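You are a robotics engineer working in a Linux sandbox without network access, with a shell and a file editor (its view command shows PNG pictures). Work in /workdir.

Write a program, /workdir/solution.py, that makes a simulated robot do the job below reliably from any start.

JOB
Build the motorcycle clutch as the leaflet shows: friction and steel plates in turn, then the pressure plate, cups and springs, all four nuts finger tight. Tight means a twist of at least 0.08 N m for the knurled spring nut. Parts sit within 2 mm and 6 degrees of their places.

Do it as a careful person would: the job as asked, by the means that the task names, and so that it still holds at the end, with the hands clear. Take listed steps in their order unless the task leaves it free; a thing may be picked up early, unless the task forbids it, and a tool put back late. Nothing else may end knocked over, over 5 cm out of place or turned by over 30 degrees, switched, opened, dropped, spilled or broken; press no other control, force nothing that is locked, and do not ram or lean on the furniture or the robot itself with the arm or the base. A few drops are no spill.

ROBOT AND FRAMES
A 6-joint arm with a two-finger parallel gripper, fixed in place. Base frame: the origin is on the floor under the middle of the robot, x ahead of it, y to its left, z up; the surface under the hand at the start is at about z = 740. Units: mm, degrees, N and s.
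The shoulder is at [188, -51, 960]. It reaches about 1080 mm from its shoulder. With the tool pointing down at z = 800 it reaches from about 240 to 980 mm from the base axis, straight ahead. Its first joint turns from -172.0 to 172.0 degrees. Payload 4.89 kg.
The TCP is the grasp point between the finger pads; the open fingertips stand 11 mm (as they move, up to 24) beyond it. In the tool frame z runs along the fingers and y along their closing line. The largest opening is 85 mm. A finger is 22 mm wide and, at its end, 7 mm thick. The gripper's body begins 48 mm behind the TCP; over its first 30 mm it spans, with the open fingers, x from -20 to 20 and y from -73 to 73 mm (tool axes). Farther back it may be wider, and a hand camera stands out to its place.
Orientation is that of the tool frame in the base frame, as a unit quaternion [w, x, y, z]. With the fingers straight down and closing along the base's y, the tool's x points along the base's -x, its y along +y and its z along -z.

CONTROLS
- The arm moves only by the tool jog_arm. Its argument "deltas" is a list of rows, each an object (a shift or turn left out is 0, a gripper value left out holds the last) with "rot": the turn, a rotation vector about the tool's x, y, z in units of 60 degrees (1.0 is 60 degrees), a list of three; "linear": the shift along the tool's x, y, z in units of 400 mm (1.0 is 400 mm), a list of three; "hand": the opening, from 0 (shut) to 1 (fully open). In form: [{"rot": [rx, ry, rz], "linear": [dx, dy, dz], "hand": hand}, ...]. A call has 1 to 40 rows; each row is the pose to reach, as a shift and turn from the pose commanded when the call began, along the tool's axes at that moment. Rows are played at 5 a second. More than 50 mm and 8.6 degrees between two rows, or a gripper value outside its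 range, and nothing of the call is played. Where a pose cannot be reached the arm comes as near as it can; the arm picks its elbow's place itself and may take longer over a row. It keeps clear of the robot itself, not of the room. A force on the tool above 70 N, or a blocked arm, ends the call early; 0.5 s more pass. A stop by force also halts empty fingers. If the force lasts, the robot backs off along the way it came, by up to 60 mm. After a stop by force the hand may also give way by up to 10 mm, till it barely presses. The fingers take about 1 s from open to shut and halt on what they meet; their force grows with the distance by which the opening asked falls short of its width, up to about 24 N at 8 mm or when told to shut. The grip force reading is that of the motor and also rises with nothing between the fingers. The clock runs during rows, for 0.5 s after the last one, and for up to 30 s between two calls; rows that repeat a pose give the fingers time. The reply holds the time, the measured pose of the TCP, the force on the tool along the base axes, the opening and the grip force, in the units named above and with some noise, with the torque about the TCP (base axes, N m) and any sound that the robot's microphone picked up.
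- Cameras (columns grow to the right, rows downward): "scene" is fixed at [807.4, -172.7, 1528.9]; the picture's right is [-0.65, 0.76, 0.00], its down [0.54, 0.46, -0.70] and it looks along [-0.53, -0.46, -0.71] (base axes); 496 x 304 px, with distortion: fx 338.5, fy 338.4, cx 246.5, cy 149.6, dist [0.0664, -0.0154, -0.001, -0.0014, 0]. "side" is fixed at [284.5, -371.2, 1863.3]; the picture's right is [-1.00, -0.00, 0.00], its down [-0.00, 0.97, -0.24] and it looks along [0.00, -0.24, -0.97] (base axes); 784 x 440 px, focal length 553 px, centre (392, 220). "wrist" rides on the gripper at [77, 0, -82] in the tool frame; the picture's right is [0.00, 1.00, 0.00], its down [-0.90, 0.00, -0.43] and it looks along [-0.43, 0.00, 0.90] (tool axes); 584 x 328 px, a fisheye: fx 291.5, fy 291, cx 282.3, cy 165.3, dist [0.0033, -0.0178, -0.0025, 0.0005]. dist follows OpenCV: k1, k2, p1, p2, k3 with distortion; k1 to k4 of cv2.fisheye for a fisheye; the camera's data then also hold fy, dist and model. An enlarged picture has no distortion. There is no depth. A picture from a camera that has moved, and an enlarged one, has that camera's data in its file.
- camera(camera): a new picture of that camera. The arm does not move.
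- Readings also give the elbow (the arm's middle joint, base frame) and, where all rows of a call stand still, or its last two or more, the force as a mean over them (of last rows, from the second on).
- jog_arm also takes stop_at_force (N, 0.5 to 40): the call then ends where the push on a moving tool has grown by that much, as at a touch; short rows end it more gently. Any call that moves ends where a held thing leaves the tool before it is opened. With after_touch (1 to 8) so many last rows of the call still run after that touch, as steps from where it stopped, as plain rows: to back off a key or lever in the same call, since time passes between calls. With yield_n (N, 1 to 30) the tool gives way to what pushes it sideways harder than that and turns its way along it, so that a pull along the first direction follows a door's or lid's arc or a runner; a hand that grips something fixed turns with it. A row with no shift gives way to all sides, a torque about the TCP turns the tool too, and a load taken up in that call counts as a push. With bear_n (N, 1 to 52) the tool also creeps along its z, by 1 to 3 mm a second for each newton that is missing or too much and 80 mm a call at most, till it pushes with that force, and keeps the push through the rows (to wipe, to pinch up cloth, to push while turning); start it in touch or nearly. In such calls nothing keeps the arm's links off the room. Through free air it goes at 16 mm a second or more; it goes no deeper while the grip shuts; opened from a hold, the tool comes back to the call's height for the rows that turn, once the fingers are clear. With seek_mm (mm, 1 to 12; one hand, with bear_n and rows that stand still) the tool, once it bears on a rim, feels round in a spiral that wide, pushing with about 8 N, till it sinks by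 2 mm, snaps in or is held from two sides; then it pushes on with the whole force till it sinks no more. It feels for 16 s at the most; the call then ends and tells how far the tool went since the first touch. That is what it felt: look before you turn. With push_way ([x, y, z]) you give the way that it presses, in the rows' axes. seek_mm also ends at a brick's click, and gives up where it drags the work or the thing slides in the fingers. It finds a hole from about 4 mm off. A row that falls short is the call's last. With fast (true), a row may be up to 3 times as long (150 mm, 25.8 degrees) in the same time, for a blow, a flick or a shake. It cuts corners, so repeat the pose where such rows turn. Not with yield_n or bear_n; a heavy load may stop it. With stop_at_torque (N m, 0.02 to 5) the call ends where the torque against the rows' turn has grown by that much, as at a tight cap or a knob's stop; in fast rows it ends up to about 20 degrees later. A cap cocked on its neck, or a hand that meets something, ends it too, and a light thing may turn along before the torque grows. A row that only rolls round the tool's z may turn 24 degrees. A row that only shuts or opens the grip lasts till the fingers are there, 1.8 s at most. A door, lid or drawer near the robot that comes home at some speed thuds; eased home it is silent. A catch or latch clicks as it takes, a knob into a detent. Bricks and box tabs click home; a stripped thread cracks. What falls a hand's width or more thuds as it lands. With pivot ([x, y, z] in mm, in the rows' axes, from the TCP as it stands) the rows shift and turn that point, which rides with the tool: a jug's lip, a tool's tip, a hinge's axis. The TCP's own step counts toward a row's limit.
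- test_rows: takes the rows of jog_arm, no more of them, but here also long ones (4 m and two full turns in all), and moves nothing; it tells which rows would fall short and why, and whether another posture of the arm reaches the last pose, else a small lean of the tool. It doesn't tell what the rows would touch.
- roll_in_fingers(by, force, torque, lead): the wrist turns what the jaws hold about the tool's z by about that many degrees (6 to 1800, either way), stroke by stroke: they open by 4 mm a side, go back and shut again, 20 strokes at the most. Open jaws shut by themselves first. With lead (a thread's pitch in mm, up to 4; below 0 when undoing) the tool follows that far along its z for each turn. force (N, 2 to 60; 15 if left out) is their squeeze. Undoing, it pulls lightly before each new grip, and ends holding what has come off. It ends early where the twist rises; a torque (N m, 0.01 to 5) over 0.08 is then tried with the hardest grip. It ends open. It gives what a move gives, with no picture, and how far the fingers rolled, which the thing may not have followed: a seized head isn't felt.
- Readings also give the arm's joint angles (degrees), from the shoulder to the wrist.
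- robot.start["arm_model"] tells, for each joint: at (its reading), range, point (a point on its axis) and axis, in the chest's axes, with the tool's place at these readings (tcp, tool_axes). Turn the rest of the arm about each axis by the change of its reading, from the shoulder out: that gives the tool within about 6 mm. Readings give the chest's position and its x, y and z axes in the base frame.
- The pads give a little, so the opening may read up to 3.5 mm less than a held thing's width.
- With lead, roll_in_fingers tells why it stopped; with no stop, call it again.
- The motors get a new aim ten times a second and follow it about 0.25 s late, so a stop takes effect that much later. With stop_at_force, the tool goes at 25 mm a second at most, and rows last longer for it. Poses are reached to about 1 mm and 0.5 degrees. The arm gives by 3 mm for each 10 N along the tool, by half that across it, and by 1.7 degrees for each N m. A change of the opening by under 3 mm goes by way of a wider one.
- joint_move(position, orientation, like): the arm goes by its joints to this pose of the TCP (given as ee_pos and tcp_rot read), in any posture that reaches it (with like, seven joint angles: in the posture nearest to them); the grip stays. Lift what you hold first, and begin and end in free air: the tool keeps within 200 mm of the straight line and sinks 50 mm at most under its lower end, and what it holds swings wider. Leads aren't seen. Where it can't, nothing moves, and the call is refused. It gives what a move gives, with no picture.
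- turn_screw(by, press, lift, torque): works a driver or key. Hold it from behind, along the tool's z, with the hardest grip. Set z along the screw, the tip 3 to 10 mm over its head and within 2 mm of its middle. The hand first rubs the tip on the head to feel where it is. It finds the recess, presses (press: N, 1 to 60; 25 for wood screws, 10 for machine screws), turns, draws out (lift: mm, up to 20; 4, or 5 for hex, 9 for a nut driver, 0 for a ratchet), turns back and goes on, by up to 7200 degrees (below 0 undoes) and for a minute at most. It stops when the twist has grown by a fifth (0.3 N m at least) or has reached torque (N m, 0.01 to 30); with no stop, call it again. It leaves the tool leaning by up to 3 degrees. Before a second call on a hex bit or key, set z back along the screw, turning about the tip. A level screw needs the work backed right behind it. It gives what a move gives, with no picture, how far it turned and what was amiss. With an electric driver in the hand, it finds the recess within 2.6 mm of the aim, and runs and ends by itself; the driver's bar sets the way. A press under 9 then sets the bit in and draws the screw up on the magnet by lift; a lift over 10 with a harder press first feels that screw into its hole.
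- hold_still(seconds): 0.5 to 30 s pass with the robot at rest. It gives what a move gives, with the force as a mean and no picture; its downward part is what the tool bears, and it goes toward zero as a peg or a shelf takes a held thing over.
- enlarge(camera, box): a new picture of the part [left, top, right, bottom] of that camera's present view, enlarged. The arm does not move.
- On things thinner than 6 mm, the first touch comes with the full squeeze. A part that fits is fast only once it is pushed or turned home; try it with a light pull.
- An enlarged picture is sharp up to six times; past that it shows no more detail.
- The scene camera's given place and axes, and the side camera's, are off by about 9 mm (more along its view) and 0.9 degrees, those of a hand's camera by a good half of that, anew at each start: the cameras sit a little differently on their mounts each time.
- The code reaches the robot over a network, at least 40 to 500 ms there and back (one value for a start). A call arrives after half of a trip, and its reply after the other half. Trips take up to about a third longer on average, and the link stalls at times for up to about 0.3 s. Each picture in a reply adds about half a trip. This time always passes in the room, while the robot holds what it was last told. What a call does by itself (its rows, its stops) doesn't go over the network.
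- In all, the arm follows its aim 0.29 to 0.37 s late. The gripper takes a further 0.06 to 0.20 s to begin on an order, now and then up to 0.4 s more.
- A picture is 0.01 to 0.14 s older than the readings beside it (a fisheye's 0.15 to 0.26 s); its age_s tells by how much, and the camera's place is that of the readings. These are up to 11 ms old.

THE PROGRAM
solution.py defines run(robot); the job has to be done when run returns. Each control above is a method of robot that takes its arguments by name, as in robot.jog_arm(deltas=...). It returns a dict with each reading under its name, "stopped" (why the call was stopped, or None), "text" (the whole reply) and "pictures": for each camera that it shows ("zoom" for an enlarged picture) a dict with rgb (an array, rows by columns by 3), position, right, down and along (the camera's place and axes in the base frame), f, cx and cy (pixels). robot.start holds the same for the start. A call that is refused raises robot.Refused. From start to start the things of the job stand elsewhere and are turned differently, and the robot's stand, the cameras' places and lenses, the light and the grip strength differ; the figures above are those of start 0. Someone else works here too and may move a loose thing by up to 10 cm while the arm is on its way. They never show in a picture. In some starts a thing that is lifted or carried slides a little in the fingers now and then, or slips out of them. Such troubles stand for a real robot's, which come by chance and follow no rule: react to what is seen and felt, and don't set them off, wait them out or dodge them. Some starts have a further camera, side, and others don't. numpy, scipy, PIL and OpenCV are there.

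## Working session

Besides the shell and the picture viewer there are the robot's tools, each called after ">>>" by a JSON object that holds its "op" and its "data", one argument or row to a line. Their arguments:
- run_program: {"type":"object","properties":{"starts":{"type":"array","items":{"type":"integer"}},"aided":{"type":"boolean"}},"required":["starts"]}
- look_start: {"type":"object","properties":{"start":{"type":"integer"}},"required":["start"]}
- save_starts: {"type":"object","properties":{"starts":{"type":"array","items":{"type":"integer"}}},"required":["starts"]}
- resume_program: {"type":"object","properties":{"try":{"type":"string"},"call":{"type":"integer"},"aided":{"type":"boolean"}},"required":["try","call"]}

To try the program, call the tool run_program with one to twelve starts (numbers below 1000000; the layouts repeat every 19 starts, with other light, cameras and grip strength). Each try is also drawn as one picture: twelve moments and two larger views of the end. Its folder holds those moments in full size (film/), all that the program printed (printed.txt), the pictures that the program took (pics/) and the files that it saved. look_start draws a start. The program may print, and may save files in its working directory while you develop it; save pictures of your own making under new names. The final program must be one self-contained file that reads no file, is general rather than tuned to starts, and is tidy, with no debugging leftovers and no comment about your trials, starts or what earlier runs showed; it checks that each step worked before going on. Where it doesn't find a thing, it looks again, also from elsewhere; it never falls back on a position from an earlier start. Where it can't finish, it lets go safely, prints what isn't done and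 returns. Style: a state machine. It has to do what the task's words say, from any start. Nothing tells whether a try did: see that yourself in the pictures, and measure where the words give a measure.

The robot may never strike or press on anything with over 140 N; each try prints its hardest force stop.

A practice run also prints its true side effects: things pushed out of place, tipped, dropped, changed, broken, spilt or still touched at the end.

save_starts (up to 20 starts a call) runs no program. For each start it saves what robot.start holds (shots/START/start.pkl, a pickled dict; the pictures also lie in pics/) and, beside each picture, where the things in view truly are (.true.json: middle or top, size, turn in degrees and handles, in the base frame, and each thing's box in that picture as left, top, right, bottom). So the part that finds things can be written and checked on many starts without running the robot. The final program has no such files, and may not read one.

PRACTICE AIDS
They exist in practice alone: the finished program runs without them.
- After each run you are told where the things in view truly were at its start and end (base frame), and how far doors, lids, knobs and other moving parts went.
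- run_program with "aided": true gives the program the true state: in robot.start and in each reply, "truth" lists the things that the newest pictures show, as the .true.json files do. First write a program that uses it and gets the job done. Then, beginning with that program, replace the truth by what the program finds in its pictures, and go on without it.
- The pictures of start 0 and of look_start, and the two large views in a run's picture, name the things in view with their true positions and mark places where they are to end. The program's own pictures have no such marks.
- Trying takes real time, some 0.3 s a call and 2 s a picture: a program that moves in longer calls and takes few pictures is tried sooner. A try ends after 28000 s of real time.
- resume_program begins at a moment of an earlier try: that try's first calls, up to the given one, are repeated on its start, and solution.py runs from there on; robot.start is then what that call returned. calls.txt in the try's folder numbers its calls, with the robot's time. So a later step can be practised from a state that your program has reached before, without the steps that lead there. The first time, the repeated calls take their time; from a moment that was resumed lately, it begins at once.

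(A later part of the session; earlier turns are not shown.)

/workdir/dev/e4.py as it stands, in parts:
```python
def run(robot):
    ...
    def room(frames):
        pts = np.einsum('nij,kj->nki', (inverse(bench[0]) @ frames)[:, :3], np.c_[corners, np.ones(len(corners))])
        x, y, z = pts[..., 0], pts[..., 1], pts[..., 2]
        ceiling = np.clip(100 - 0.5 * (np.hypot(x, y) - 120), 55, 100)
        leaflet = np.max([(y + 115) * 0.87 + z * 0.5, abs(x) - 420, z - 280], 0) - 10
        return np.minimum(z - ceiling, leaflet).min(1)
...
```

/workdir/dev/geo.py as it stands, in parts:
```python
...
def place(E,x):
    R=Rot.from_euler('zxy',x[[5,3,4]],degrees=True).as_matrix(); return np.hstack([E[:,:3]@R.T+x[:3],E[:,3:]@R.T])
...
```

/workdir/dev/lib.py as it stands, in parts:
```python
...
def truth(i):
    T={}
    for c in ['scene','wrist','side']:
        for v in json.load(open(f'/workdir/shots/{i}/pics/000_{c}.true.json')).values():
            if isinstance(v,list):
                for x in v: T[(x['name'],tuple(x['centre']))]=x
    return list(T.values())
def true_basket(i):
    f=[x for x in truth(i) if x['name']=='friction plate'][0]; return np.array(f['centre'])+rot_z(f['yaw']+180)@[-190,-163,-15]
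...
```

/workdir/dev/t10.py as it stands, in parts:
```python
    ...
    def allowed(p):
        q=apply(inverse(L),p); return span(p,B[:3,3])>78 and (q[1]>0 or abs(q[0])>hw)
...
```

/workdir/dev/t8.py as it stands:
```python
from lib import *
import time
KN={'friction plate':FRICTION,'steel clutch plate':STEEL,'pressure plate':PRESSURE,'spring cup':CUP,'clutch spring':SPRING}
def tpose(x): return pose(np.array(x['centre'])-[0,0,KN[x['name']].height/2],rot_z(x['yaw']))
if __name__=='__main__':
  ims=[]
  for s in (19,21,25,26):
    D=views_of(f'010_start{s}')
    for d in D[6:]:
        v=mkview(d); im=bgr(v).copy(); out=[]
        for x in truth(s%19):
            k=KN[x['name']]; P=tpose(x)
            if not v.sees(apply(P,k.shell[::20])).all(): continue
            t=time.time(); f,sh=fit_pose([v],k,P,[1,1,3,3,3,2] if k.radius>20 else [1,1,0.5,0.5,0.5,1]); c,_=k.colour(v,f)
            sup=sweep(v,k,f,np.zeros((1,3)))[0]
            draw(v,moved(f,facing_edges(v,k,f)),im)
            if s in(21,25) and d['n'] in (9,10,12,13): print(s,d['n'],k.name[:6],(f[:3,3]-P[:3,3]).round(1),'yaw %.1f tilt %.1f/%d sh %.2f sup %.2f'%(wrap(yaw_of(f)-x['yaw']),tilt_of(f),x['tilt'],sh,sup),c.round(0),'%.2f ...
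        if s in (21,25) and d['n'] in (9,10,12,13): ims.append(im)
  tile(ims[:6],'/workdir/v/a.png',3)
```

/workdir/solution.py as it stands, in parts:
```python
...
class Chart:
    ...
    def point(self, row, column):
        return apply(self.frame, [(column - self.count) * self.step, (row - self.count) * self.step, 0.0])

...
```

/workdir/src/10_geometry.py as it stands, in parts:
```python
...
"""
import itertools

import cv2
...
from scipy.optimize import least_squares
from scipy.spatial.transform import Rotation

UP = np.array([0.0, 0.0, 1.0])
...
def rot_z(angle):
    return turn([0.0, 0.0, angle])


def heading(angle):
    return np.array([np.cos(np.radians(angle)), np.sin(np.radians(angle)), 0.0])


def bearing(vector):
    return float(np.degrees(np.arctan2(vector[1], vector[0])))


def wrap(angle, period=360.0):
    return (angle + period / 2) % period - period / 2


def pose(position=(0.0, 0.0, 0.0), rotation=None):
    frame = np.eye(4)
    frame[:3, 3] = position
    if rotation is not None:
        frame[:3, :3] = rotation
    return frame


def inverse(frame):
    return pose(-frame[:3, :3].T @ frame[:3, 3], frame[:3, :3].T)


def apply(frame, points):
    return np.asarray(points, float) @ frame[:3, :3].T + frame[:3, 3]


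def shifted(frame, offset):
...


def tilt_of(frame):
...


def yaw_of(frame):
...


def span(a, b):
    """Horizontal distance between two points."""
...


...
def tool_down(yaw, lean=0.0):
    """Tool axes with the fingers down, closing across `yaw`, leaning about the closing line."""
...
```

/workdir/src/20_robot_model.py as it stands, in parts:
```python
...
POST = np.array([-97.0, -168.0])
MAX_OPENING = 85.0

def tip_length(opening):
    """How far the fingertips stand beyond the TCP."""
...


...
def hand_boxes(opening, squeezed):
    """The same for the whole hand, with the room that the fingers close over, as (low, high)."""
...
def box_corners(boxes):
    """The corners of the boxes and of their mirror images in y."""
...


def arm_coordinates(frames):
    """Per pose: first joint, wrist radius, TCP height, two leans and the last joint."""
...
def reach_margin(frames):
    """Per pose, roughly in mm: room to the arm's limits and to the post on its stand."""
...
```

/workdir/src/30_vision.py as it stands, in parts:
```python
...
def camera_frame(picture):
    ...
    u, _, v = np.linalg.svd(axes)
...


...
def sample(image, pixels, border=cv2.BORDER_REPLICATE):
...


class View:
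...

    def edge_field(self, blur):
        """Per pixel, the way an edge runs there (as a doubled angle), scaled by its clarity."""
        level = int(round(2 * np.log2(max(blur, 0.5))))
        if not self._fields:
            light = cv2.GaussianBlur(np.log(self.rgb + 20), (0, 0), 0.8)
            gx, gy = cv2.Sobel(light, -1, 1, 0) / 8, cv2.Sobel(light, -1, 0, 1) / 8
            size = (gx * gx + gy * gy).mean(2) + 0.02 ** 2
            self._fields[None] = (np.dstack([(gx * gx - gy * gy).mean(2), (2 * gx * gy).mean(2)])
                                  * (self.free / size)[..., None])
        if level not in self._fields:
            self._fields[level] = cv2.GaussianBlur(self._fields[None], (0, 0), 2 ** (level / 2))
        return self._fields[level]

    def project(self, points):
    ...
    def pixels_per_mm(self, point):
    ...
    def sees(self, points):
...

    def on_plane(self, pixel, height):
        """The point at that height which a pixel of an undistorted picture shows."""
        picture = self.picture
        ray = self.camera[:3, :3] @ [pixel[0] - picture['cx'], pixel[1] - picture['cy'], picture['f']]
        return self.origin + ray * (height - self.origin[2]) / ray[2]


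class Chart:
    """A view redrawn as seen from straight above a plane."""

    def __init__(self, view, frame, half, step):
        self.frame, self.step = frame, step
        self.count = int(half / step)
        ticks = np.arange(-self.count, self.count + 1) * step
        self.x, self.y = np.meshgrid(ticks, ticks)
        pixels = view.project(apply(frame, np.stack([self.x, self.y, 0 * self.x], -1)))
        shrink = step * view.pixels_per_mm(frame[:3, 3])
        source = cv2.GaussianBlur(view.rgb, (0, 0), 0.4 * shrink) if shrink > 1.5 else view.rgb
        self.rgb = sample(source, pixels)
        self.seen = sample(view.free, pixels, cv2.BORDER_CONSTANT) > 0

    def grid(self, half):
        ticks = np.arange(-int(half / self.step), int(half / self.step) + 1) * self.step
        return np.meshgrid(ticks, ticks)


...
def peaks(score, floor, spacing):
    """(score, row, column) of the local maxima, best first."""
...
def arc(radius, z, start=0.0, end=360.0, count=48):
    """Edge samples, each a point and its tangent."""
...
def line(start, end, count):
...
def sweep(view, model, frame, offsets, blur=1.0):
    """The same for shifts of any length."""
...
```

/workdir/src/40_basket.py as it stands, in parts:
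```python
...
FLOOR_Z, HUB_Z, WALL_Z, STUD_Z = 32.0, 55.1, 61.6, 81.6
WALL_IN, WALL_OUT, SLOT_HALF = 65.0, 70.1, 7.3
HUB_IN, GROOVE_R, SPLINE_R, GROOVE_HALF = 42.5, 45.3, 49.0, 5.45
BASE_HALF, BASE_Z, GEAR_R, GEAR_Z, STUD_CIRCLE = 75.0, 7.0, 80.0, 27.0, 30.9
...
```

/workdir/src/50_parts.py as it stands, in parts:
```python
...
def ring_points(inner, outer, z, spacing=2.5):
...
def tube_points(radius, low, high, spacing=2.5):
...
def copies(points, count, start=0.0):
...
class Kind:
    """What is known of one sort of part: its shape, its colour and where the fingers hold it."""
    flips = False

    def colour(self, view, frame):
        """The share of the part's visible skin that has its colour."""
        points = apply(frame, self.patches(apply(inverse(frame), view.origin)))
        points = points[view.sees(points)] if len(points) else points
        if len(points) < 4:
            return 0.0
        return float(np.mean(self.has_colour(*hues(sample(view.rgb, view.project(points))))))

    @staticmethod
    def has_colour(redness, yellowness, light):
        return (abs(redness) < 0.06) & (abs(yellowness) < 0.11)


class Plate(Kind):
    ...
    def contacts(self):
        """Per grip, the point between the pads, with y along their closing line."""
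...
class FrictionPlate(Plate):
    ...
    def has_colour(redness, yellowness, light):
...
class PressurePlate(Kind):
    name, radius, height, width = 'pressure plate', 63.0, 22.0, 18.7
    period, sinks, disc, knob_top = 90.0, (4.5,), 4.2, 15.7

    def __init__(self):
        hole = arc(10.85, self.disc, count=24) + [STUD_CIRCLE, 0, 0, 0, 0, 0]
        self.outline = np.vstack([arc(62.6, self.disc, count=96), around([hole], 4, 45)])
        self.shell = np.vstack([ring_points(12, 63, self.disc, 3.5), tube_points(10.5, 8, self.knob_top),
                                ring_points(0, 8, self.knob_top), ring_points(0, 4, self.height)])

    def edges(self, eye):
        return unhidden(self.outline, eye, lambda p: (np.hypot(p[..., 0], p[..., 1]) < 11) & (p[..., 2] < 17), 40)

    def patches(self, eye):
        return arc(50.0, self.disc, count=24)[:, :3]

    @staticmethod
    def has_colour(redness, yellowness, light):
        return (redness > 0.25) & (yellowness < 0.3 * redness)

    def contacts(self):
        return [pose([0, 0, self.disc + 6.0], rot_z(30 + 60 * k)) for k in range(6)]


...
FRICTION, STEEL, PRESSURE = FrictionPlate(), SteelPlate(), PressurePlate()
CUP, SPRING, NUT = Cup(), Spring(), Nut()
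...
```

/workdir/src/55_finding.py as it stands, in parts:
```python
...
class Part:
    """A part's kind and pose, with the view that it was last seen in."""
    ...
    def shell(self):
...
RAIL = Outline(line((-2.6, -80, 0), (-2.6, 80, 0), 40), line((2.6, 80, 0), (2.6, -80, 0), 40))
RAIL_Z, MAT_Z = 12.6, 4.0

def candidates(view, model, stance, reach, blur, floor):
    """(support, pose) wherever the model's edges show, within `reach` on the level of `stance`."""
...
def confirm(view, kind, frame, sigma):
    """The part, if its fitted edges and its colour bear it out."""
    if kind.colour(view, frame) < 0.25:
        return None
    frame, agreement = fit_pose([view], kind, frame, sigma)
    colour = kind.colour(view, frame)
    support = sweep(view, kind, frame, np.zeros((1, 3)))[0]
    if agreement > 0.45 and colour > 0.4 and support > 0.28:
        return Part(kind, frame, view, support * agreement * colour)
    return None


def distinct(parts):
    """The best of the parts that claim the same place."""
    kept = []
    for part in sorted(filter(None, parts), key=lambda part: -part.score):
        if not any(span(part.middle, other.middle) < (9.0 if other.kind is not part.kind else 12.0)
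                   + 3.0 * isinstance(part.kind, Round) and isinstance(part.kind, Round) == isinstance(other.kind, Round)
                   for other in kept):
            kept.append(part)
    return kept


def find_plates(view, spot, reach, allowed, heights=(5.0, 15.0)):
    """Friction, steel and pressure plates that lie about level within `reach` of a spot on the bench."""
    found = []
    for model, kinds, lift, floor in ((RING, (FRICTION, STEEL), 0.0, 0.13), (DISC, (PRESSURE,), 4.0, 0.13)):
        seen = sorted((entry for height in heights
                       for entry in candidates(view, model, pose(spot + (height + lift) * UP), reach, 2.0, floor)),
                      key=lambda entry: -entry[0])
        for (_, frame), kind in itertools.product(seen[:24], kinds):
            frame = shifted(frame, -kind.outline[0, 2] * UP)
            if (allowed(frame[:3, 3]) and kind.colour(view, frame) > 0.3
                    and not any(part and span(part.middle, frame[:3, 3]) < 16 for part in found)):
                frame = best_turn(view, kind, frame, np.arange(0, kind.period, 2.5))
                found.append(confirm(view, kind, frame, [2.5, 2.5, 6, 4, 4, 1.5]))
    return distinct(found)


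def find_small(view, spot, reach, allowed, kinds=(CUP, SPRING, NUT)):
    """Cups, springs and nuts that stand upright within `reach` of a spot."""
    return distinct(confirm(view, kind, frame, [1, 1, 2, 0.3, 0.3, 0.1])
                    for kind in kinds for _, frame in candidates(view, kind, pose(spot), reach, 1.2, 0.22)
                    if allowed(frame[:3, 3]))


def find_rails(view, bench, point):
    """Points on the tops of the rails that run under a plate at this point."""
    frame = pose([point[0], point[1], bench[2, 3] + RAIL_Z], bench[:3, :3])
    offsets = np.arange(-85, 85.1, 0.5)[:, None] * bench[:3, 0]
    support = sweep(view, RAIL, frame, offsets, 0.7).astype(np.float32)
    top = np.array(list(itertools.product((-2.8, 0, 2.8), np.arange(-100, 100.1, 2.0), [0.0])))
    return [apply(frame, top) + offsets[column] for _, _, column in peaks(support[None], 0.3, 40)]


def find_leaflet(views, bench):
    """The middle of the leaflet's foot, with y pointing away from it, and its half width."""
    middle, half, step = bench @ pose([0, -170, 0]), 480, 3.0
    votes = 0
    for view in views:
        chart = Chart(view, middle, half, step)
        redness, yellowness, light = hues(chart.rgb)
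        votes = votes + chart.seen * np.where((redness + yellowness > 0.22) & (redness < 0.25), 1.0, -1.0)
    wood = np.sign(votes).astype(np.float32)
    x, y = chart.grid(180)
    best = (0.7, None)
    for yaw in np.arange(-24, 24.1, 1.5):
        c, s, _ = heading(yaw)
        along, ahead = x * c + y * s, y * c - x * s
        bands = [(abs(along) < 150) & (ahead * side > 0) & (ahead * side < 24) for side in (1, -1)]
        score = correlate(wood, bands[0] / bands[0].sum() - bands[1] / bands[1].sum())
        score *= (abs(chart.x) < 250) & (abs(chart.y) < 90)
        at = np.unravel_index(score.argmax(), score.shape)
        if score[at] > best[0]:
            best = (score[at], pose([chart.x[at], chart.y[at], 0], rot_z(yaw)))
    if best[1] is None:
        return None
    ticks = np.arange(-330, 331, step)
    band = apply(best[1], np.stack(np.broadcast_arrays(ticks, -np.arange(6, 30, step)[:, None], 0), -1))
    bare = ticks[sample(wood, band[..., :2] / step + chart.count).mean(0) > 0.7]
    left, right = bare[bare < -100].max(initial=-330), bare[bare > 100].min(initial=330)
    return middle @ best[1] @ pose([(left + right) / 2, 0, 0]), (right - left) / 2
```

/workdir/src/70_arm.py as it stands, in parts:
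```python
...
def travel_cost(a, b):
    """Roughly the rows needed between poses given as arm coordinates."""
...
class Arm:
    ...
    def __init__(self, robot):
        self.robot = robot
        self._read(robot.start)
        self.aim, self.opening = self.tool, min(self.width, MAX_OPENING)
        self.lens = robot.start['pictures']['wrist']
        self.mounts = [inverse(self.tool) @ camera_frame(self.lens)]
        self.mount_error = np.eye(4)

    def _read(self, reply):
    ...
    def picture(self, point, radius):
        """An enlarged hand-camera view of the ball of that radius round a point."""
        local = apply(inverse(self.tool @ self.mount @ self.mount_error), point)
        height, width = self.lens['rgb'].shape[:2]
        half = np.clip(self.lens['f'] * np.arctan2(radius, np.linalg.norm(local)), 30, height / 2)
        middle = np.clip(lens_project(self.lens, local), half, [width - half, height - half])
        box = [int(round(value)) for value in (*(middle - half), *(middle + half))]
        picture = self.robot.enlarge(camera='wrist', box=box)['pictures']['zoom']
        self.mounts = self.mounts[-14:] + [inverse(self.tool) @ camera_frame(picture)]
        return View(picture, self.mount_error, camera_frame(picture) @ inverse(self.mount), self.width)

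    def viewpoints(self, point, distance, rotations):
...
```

View /workdir/v/a.png

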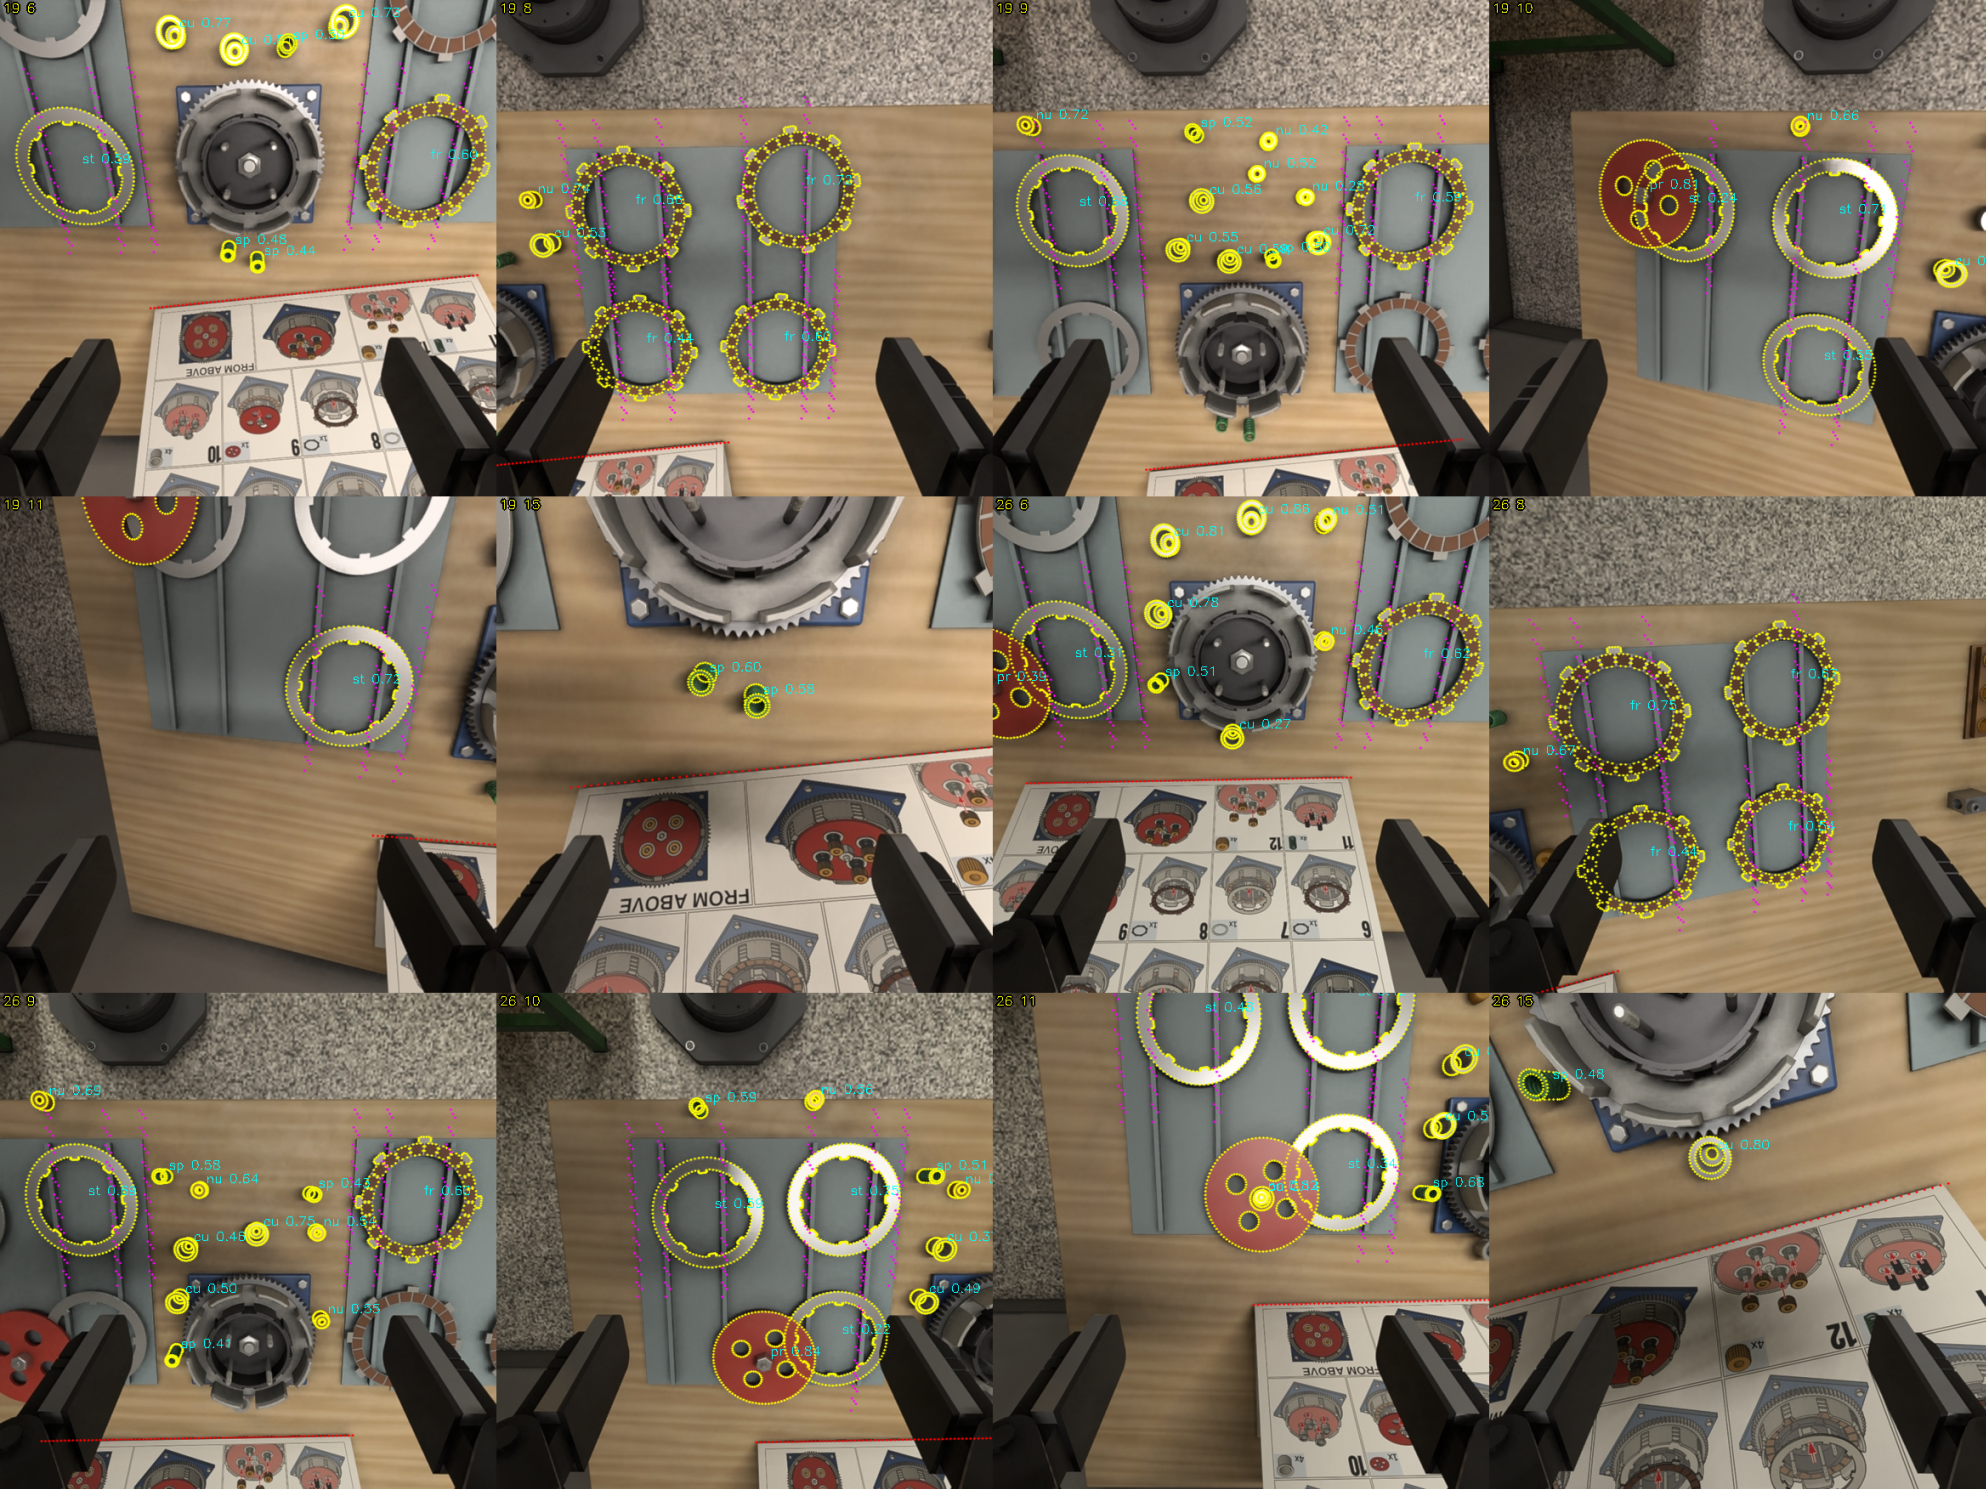

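```bash
cd /workdir && python3 - <<'EOF'
s=open('src/30_vision.py').read()
s=s.replace('''    def edge_field(self''','''    def from_tool(self):
        """The same view with the tool frame in place of the base frame."""
        view = copy.copy(self)
        view.camera, view.tool = inverse(self.tool) @ self.camera, np.eye(4)
        return view

    def edge_field(self''')
a=s.index('\n    def on_plane'); b=s.index('\n\nclass Chart')
s=s[:a]+'''
    def hues(self, points):
        return hues(sample(self.rgb, self.project(points)))
'''+s[b:]
open('src/30_vision.py','w').write(s)
s=open('src/10_geometry.py').read()
s=s.replace("import itertools\n","import copy\nimport itertools\n")
open('src/10_geometry.py','w').write(s)
s=open('src/50_parts.py').read()
s=s.replace("self.has_colour(*hues(sample(view.rgb, view.project(points))))","self.has_colour(*view.hues(points))")
s=s.replace('''    flips = False

    def colour''','''    flips, lean_sink = False, 2.5

    def colour''')
s=s.replace("period, sinks, disc, knob_top = 90.0, (4.5,), 4.2, 15.7","period, sinks, lean_sink, disc, knob_top = 90.0, (4.5,), 0.3, 4.2, 15.7")
open('src/50_parts.py','w').write(s)
s=open('src/55_finding.py').read()
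s=s.replace('''    if agreement > 0.45 and colour > 0.4 and support > 0.28:
        return Part(kind, frame, view, support * agreement * colour)
    return None
''','''    score = support * agreement * colour
    return Part(kind, frame, view, score) if agreement > 0.45 and colour > 0.4 and score > 0.15 else None
''')
a=s.index('def distinct'); b=s.index('def find_plates')
s=s[:a]+'''def same_place(a, b):
    return isinstance(a.kind, Round) == isinstance(b.kind, Round) and span(a.middle, b.middle) < 13


def distinct(parts):
    """The best of the parts that claim the same place."""
    kept = []
    for part in sorted(filter(None, parts), key=lambda part: -part.score):
        if not any(same_place(part, other) for other in kept):
            kept.append(part)
    return kept


def is_wood(redness, yellowness, light):
    return (redness + yellowness > 0.2) & (redness < 0.25)


def is_mat(redness, yellowness, light):
    return (redness < -0.04) & (abs(yellowness) < 0.1)


'''+s[b:]
a=s.index('def find_small'); b=s.index('def find_leaflet')
s=s[:a]+'''def find_small(view, spot, reach, allowed, kinds=(CUP, SPRING, NUT)):
    """Cups, springs and nuts that stand upright within `reach` of a spot."""
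    found = []
    for kind in kinds:
        for _, frame in candidates(view, kind, pose(spot), reach, 1.2, 0.22):
            if allowed(frame[:3, 3]):
                if is_mat(*view.hues(apply(frame, arc(kind.radius + 5, 0)[:, :3]))).mean() > 0.5:
                    way = view.origin - frame[:3, 3]
                    frame = shifted(frame, way * MAT_Z / way[2])
                found.append(confirm(view, kind, frame, [1, 1, 0.4, 0.3, 0.3, 0.1]))
    return distinct(found)


def find_rails(view, bench, point):
    """The poses of the rails that run over a mat near this point."""
    frame = pose([point[0], point[1], bench[2, 3] + RAIL_Z], bench[:3, :3])
    offsets = np.arange(-90, 90.1, 0.5)[:, None] * bench[:3, 0]
    support = sweep(view, RAIL, frame, offsets, 0.7).astype(np.float32)
    rails = [shifted(frame, offsets[column]) for _, _, column in peaks(support[None], 0.22, 40)]
    sides = [line((x, -80, -8), (x, 80, -8), 30)[:, :3] for x in (-9, 9)]
    return [rail for rail in rails if all(is_mat(*view.hues(apply(rail, side))).mean() > 0.25 for side in sides)]


'''+s[b:]
s=s.replace('''        redness, yellowness, light = hues(chart.rgb)
        votes = votes + chart.seen * np.where((redness + yellowness > 0.22) & (redness < 0.25), 1.0, -1.0)''','''        votes = votes + chart.seen * np.where(is_wood(*hues(chart.rgb)), 1.0, -1.0)''')
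s=s.replace("RAIL_Z, MAT_Z = 12.6, 4.0","RAIL_Z, MAT_Z = 12.8, 3.5")
open('src/55_finding.py','w').write(s)
s=open('src/70_arm.py').read()
s=s.replace("        self.mount_error = np.eye(4)\n","        self.mount_error, self.tint = np.eye(4), np.ones(3)\n")
s=s.replace("camera_frame(picture) @ inverse(self.mount), self.width)","camera_frame(picture) @ inverse(self.mount),\n                    self.width, self.tint)")
open('src/70_arm.py','w').write(s)
EOF
cat > src/60_bench.py <<'EOF'


# ---------------------------------------------------------------- the bench and what is in the way

LEAFLET_SLOPE, LEAFLET_HEIGHT = 62.0, 280.0
RAIL_TOP = np.array(list(itertools.product((-2.6, 0, 2.6), np.arange(-100, 100.1, 2.0), [0.0])))


def basket_shell():
    ticks = np.linspace(-BASE_HALF, BASE_HALF, 51)
    base = np.array([(x, y, BASE_Z) for x in ticks for y in ticks if np.hypot(x, y) > GEAR_R - 2])
    bolts = copies(ring_points(0, 7, BASE_Z + 6) + [88, 0, 0], 4, 45)
    studs = copies(tube_points(3.0, WALL_Z, STUD_Z) + [STUD_CIRCLE, 0, 0], 4, 45)
    return np.vstack([base, bolts, studs, tube_points(GEAR_R, 15, GEAR_Z, 4.0), ring_points(72, GEAR_R, GEAR_Z, 3.0),
                      tube_points(WALL_OUT, 34, WALL_Z, 5.0), ring_points(WALL_IN, WALL_OUT, WALL_Z),
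                      ring_points(HUB_IN, SPLINE_R, HUB_Z, 3.3)])


class Bench:
    """What is known of the bench. Its frame is the basket's, with y toward the robot."""

    def __init__(self, basket):
        self.shell = basket_shell()
        self.corners = box_corners(hand_boxes(MAX_OPENING, 0))
        self.loose, self.seated, self.rails, self.vacated = [], [], [], []
        self.place_basket(basket)

    def place_basket(self, basket):
        facing = bearing(basket[:3, 3]) + 90
        self.frame = pose(basket[:3, 3], rot_z(facing + wrap(yaw_of(basket) - facing, 90)))
        self.z = self.frame[2, 3]
        self.leaflet, self.leaflet_half = self.frame @ pose([0, -120, 0]), 420.0

    def at(self, x, y, z=0.0):
        return apply(self.frame, [x, y, z])

    def leaflet_gap(self, points):
        x, y, z = np.moveaxis(apply(inverse(self.leaflet), points), -1, 0)
        c, s, _ = heading(LEAFLET_SLOPE)
        return np.max([y * s + z * c, abs(x) - self.leaflet_half, z - LEAFLET_HEIGHT], 0)

    def open_at(self, point):
        """Whether a loose part can stand at this point of the bench."""
        return span(point, self.frame[:3, 3]) > GEAR_R and self.leaflet_gap([point[0], point[1], self.z]) > 0

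    def room(self, frames, load=()):
        """Per tool pose, how far the hand and its load stay above all that may stand on the bench."""
        points = np.vstack([self.corners, np.reshape(load, (-1, 3))])
        points = np.einsum('nij,kj->nki', frames[:, :3, :3], points) + frames[:, None, :3, 3]
        distance = np.linalg.norm(points[..., :2] - self.frame[:2, 3], axis=-1)
        ceiling = self.z + np.clip(160 - 0.6 * distance, 50, 96)
        return np.minimum(points[..., 2] - ceiling, self.leaflet_gap(points) - 12).min(1)

    def raised(self, frame, load=()):
        """The tool pose, lifted till it is free to travel."""
        lifted = np.array([shifted(frame, rise * UP) for rise in range(0, 160, 3)])
        room = self.room(lifted, load)
        return lifted[np.argmax(np.minimum(room, 0.5))]

    def obstacles(self, near, without=None):
        parts = [part for part in self.loose + self.seated if part is not without]
        points = np.vstack([apply(self.frame, self.shell)] + [part.shell for part in parts]
                           + [apply(rail, RAIL_TOP) for rail in self.rails])
        distance = np.linalg.norm(points[:, :2] - near[:2], axis=1)
        return points[distance < 130 + np.maximum(0, points[:, 2] - near[2])]

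    def gap(self, frame, boxes, points):
        """The least distance between the hand and these points or the leaflet."""
        local = apply(inverse(frame), points)
        local[:, 1] = abs(local[:, 1])
        least = self.leaflet_gap(apply(frame, box_corners(boxes))).min() - 4
        for low, high in boxes:
            beyond = np.maximum(low - local, local - high)
            close = beyond[beyond.max(1) < 8]
            if len(close):
                least = min(least, np.where(close.max(1) > 0, np.linalg.norm(np.maximum(close, 0), axis=1),
                                            close.max(1)).min())
        return min(least, 8.0)

    def hides(self, eye, points):
        """The share of the points that the basket hides from the eye."""
        local = apply(inverse(self.frame), points[:, None] + (eye - points)[:, None] * np.linspace(0.01, 0.4, 30)[:, None])
        r, z = np.hypot(local[..., 0], local[..., 1]), local[..., 2]
        return float((((r < WALL_OUT) & (z < WALL_Z)) | ((r < GEAR_R) & (z < GEAR_Z))).any(1).mean())

    def note(self, view, found, spot, reach):
        """Takes in what a view shows, and forgets what it shows to be gone."""
        for part in list(self.loose):
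            again = next((new for new in found if same_place(new, part)), None)
            if again is not None:
                if self.clarity(again) > 0.7 * self.clarity(part) or again.kind is not part.kind and again.score > part.score:
                    part.kind, part.frame, part.view, part.score = again.kind, again.frame, view, again.score
                found.remove(again)
            elif (span(part.middle, spot) < reach and view.sees(part.shell[::25]).all()
                  and self.hides(view.origin, part.shell[::25]) < 0.2 and not self.covering(part)
                  and sweep(view, part.kind, part.frame, np.zeros((1, 3)), 2.0)[0] < 0.1):
                self.loose.remove(part)
        knobs = [part for part in self.loose + found if part.kind is PRESSURE]
        self.loose = [part for part in self.loose + found if not isinstance(part.kind, Round)
                      or all(span(part.middle, knob.middle) > 16 for knob in knobs)]

    @staticmethod
    def clarity(part):
        return part.score * part.view.pixels_per_mm(part.middle) if part.view else 0.0

    def note_rails(self, rails):
        self.rails = rails + [old for old in self.rails if all(span(old[:3, 3], new[:3, 3]) > 30 for new in rails)]

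    def covering(self, part):
        """The loose parts that lie on this one."""
        if isinstance(part.kind, Round):
            return []
        own = part.shell
        return [other for other in self.loose if other is not part
                and span(other.middle, part.middle) < other.kind.radius + part.kind.radius
                and self.lies_on(other, own)]

    @staticmethod
    def lies_on(other, points):
        theirs = other.shell
        distance, nearest = cKDTree(points[:, :2]).query(theirs[:, :2], distance_upper_bound=2.0)
        over = np.isfinite(distance)
        return over.sum() > 2 and np.median(theirs[over, 2] - points[nearest[over], 2]) > 0.5


# ---------------------------------------------------------------- grips

LEANS = (0, 10, -10, 20, -20, 28, -28, 35, -35, 42, -42, 48, -48)


def pinch(lean, sink, width, aside=0.0):
    """The tool's pose in a contact frame, with the fingers' lowest corner `sink` below the contact."""
    rotation, sign, angle = tool_down(0, lean), 1 if lean >= 0 else -1, np.radians(abs(lean))
    low = -sink * np.tan(angle)
    high = min(sink / max(np.tan(angle), 1e-6), 2 * FINGER_HALF / np.cos(angle) + low)
    corner = [sign * (low + high) / 2 + aside, 0, -sink]
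    return pose(corner - rotation @ [-sign * FINGER_HALF, 0, tip_length(width)], rotation)


class Grip:
    """A way to hold a part: the tool's pose in the part's frame and the opening to come with."""

    def __init__(self, tool, width, opening, sink, square):
        self.tool, self.width, self.opening, self.sink, self.square = tool, width, opening, sink, square


def grips_on(part):
    """All grips on the part, each with a cost; only a square one serves for putting it in."""
    kind = part.kind
    asides = (0, 4, -4, 7, -7) if isinstance(kind, Round) else (0,)
    for lean, (rank, sink), aside in itertools.product(LEANS, enumerate(kind.sinks), asides):
        if lean and aside:
            continue
        square = not lean and not aside
        sink += kind.lean_sink * min(1, abs(lean) / 28)
        cost = 12 * rank + (0 if square else 70 + abs(lean) + 3 * abs(aside))
        held = pinch(lean, sink, kind.width, aside)
        for contact in kind.contacts():
            yield cost, Grip(contact @ held, kind.width, None, sink, square)


def plan_grip(bench, part, tool, serves):
    """The cheapest grip that the arm reaches, that touches nothing else and that `serves`."""
    options = list(grips_on(part))
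    frames = np.array([part.frame @ grip.tool for _, grip in options])
    reach = np.minimum(reach_margin(frames), reach_margin([shifted(frame, 45 * UP) for frame in frames]))
    costs = (np.array([cost for cost, _ in options]) + 2 * np.maximum(0, 6 - reach)
             + 0.5 * travel_cost(arm_coordinates(frames), arm_coordinates(tool)))
    lowest = part.shell[:, 2].min() - part.kind.shell[:, 2].min()
    floor = bench.z + (MAT_Z if lowest > bench.z + 2 else 0)
    best = (np.inf, None)
    for k in np.argsort(costs):
        grip, frame = options[k][1], frames[k]
        if costs[k] >= best[0]:
            break
        if reach[k] < -1:
            continue
        points = bench.obstacles(apply(frame, [0, 0, 24]), part)
        for slack in (6.0, 4.0, 2.5):
            boxes = hand_boxes(grip.width + 2 * slack, grip.width)
            if apply(frame, box_corners(boxes))[:, 2].min() < floor + 0.3:
                break
            gap = min(bench.gap(shifted(frame, rise * UP), boxes, points) for rise in (0, 12, 30))
            cost = costs[k] + 1.5 * (6 - slack) ** 2 + 2 * max(0, 5 - gap) ** 2
            if gap > 0.8 and cost < best[0] and serves(grip):
                grip.opening = grip.width + 2 * slack
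                best = (cost, grip)
            if gap > 5:
                break
    return best[1]
EOF
sed -i 's/^from scipy.spatial.transform/from scipy.spatial import cKDTree\nfrom scipy.spatial.transform/' src/10_geometry.py
sed -i 's/^MAX_OPENING = 85.0/MAX_OPENING, FINGER_HALF = 85.0, 11.0/' src/20_robot_model.py
cd dev && cat > t11.py <<'EOF'
from t8 import *
def world(i):
    b=true_basket(i); f=[x for x in truth(i) if x['name']=='friction plate'][0]
    B=Bench(pose(b,rot_z(f['yaw'])))
    for x in truth(i): B.loose.append(Part(KN[x['name']],tpose(x)))
    B.rails=[B.frame@pose([cx+s,y,RAIL_Z]) for cx in (-360,-190,190,360) for s in (-33,33) for y in (0,163)]
    B.leaflet=B.frame@pose([0,-150,0])
    return B
if __name__=='__main__':
  for i in range(19):
    B=world(i); out=[]; t=time.time()
    tool=pose(B.at(0,100,200),tool_down(bearing(B.frame[:3,3])-15))
    for k in (PRESSURE,FRICTION,STEEL,CUP,SPRING):
        for p in [p for p in B.loose if p.kind is k]:
            g=plan_grip(B,p,tool,lambda g:True)
            q=apply(inverse(B.frame),p.middle).round()[:2].astype(int).tolist()
            if g is None: out.append(f'{k.name} {q} NONE')
            elif not g.square or g.opening<g.width+12 or g.sink!=k.sinks[0]:
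                F=p.frame@g.tool; out.append(f'{k.name[:4]} {q} lean {180-tilt_of(F):.0f} sq {int(g.square)} sl {(g.opening-g.width)/2:.1f} sink {g.sink:.1f} r {reach_margin(F)[0]:.0f}')
            B.loose.remove(p)
    print(i,'%.1fs'%(time.time()-t),' | '.join(out))
EOF
python3 t11.py
```

```text
0 0.9s pres [-405, 177] lean 42 sq 0 sl 6.0 sink 4.8 r 26 | stee [-361, 163] lean 35 sq 0 sl 6.0 sink 8.0 r 31
1 7.6s pres [-203, 135] lean 10 sq 0 sl 6.0 sink 4.6 r 11 | stee [-360, 163] lean 42 sq 0 sl 6.0 sink 8.0 r 18 | spri [85, 15] lean 0 sq 0 sl 6.0 sink 4.5 r 135
2 1.3s pres [-366, 70] lean 20 sq 0 sl 6.0 sink 4.7 r 33 | stee [-360, 164] lean 28 sq 0 sl 6.0 sink 8.0 r 16 | cup [-272, 257] lean 35 sq 0 sl 6.0 sink 6.5 r 16
3 6.6s stee [-345, 162] lean 35 sq 0 sl 6.0 sink 8.0 r 21 | spri [-87, -1] lean 0 sq 0 sl 6.0 sink 4.5 r 72
4 1.5s pres [-412, 125] lean 42 sq 0 sl 6.0 sink 4.8 r 33 | stee [-190, 163] lean 10 sq 0 sl 6.0 sink 6.4 r 22 | stee [-360, 163] lean 42 sq 0 sl 6.0 sink 8.0 r 31
5 1.2s fric [360, -7] lean 20 sq 0 sl 6.0 sink 7.3 r 29
6 5.1s pres [-368, 61] lean 28 sq 0 sl 6.0 sink 4.8 r 30 | stee [-190, 163] lean 20 sq 0 sl 6.0 sink 7.3 r 23 | stee [-360, 164] lean 48 sq 0 sl 6.0 sink 8.0 r 34 | spri [-9, -147] lean 0 sq 0 sl 6.0 sink 4.5 r 83
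7 2.7s fric [360, -7] lean 10 sq 0 sl 6.0 sink 6.4 r 18
8 1.1s fric [360, -7] lean 10 sq 0 sl 6.0 sink 6.4 r 32 | stee [-360, 163] lean 10 sq 0 sl 6.0 sink 6.4 r 12
9 1.1s fric [360, -7] lean 20 sq 0 sl 6.0 sink 7.3 r 29 | spri [99, -124] lean 10 sq 0 sl 6.0 sink 5.4 r 13
10 1.6s pres [-417, 144] lean 35 sq 0 sl 6.0 sink 4.8 r 17 | stee [-359, 164] lean 20 sq 0 sl 6.0 sink 7.3 r 16
11 1.2s stee [-360, 163] lean 20 sq 0 sl 6.0 sink 7.3 r 15
12 1.4s fric [360, -7] lean 10 sq 0 sl 6.0 sink 6.4 r 32 | stee [-350, 157] lean 10 sq 0 sl 6.0 sink 6.4 r 17
13 1.8s 
14 1.0s stee [-360, 163] lean 28 sq 0 sl 6.0 sink 8.0 r 18
15 1.7s pres [-354, 81] lean 20 sq 0 sl 6.0 sink 4.7 r 28 | stee [-361, 164] lean 35 sq 0 sl 6.0 sink 8.0 r 31
16 1.3s 
17 3.7s pres [-216, 125] lean 20 sq 0 sl 6.0 sink 4.7 r 22 | stee [-191, 162] lean 10 sq 0 sl 6.0 sink 6.4 r 19 | stee [-360, 163] lean 35 sq 0 sl 6.0 sink 8.0 r 19 | spri [90, -13] lean 0 sq 0 sl 6.0 sink 4.5 r 141
18 0.9s stee [-364, 165] lean 20 sq 0 sl 6.0 sink 7.3 r 14
```

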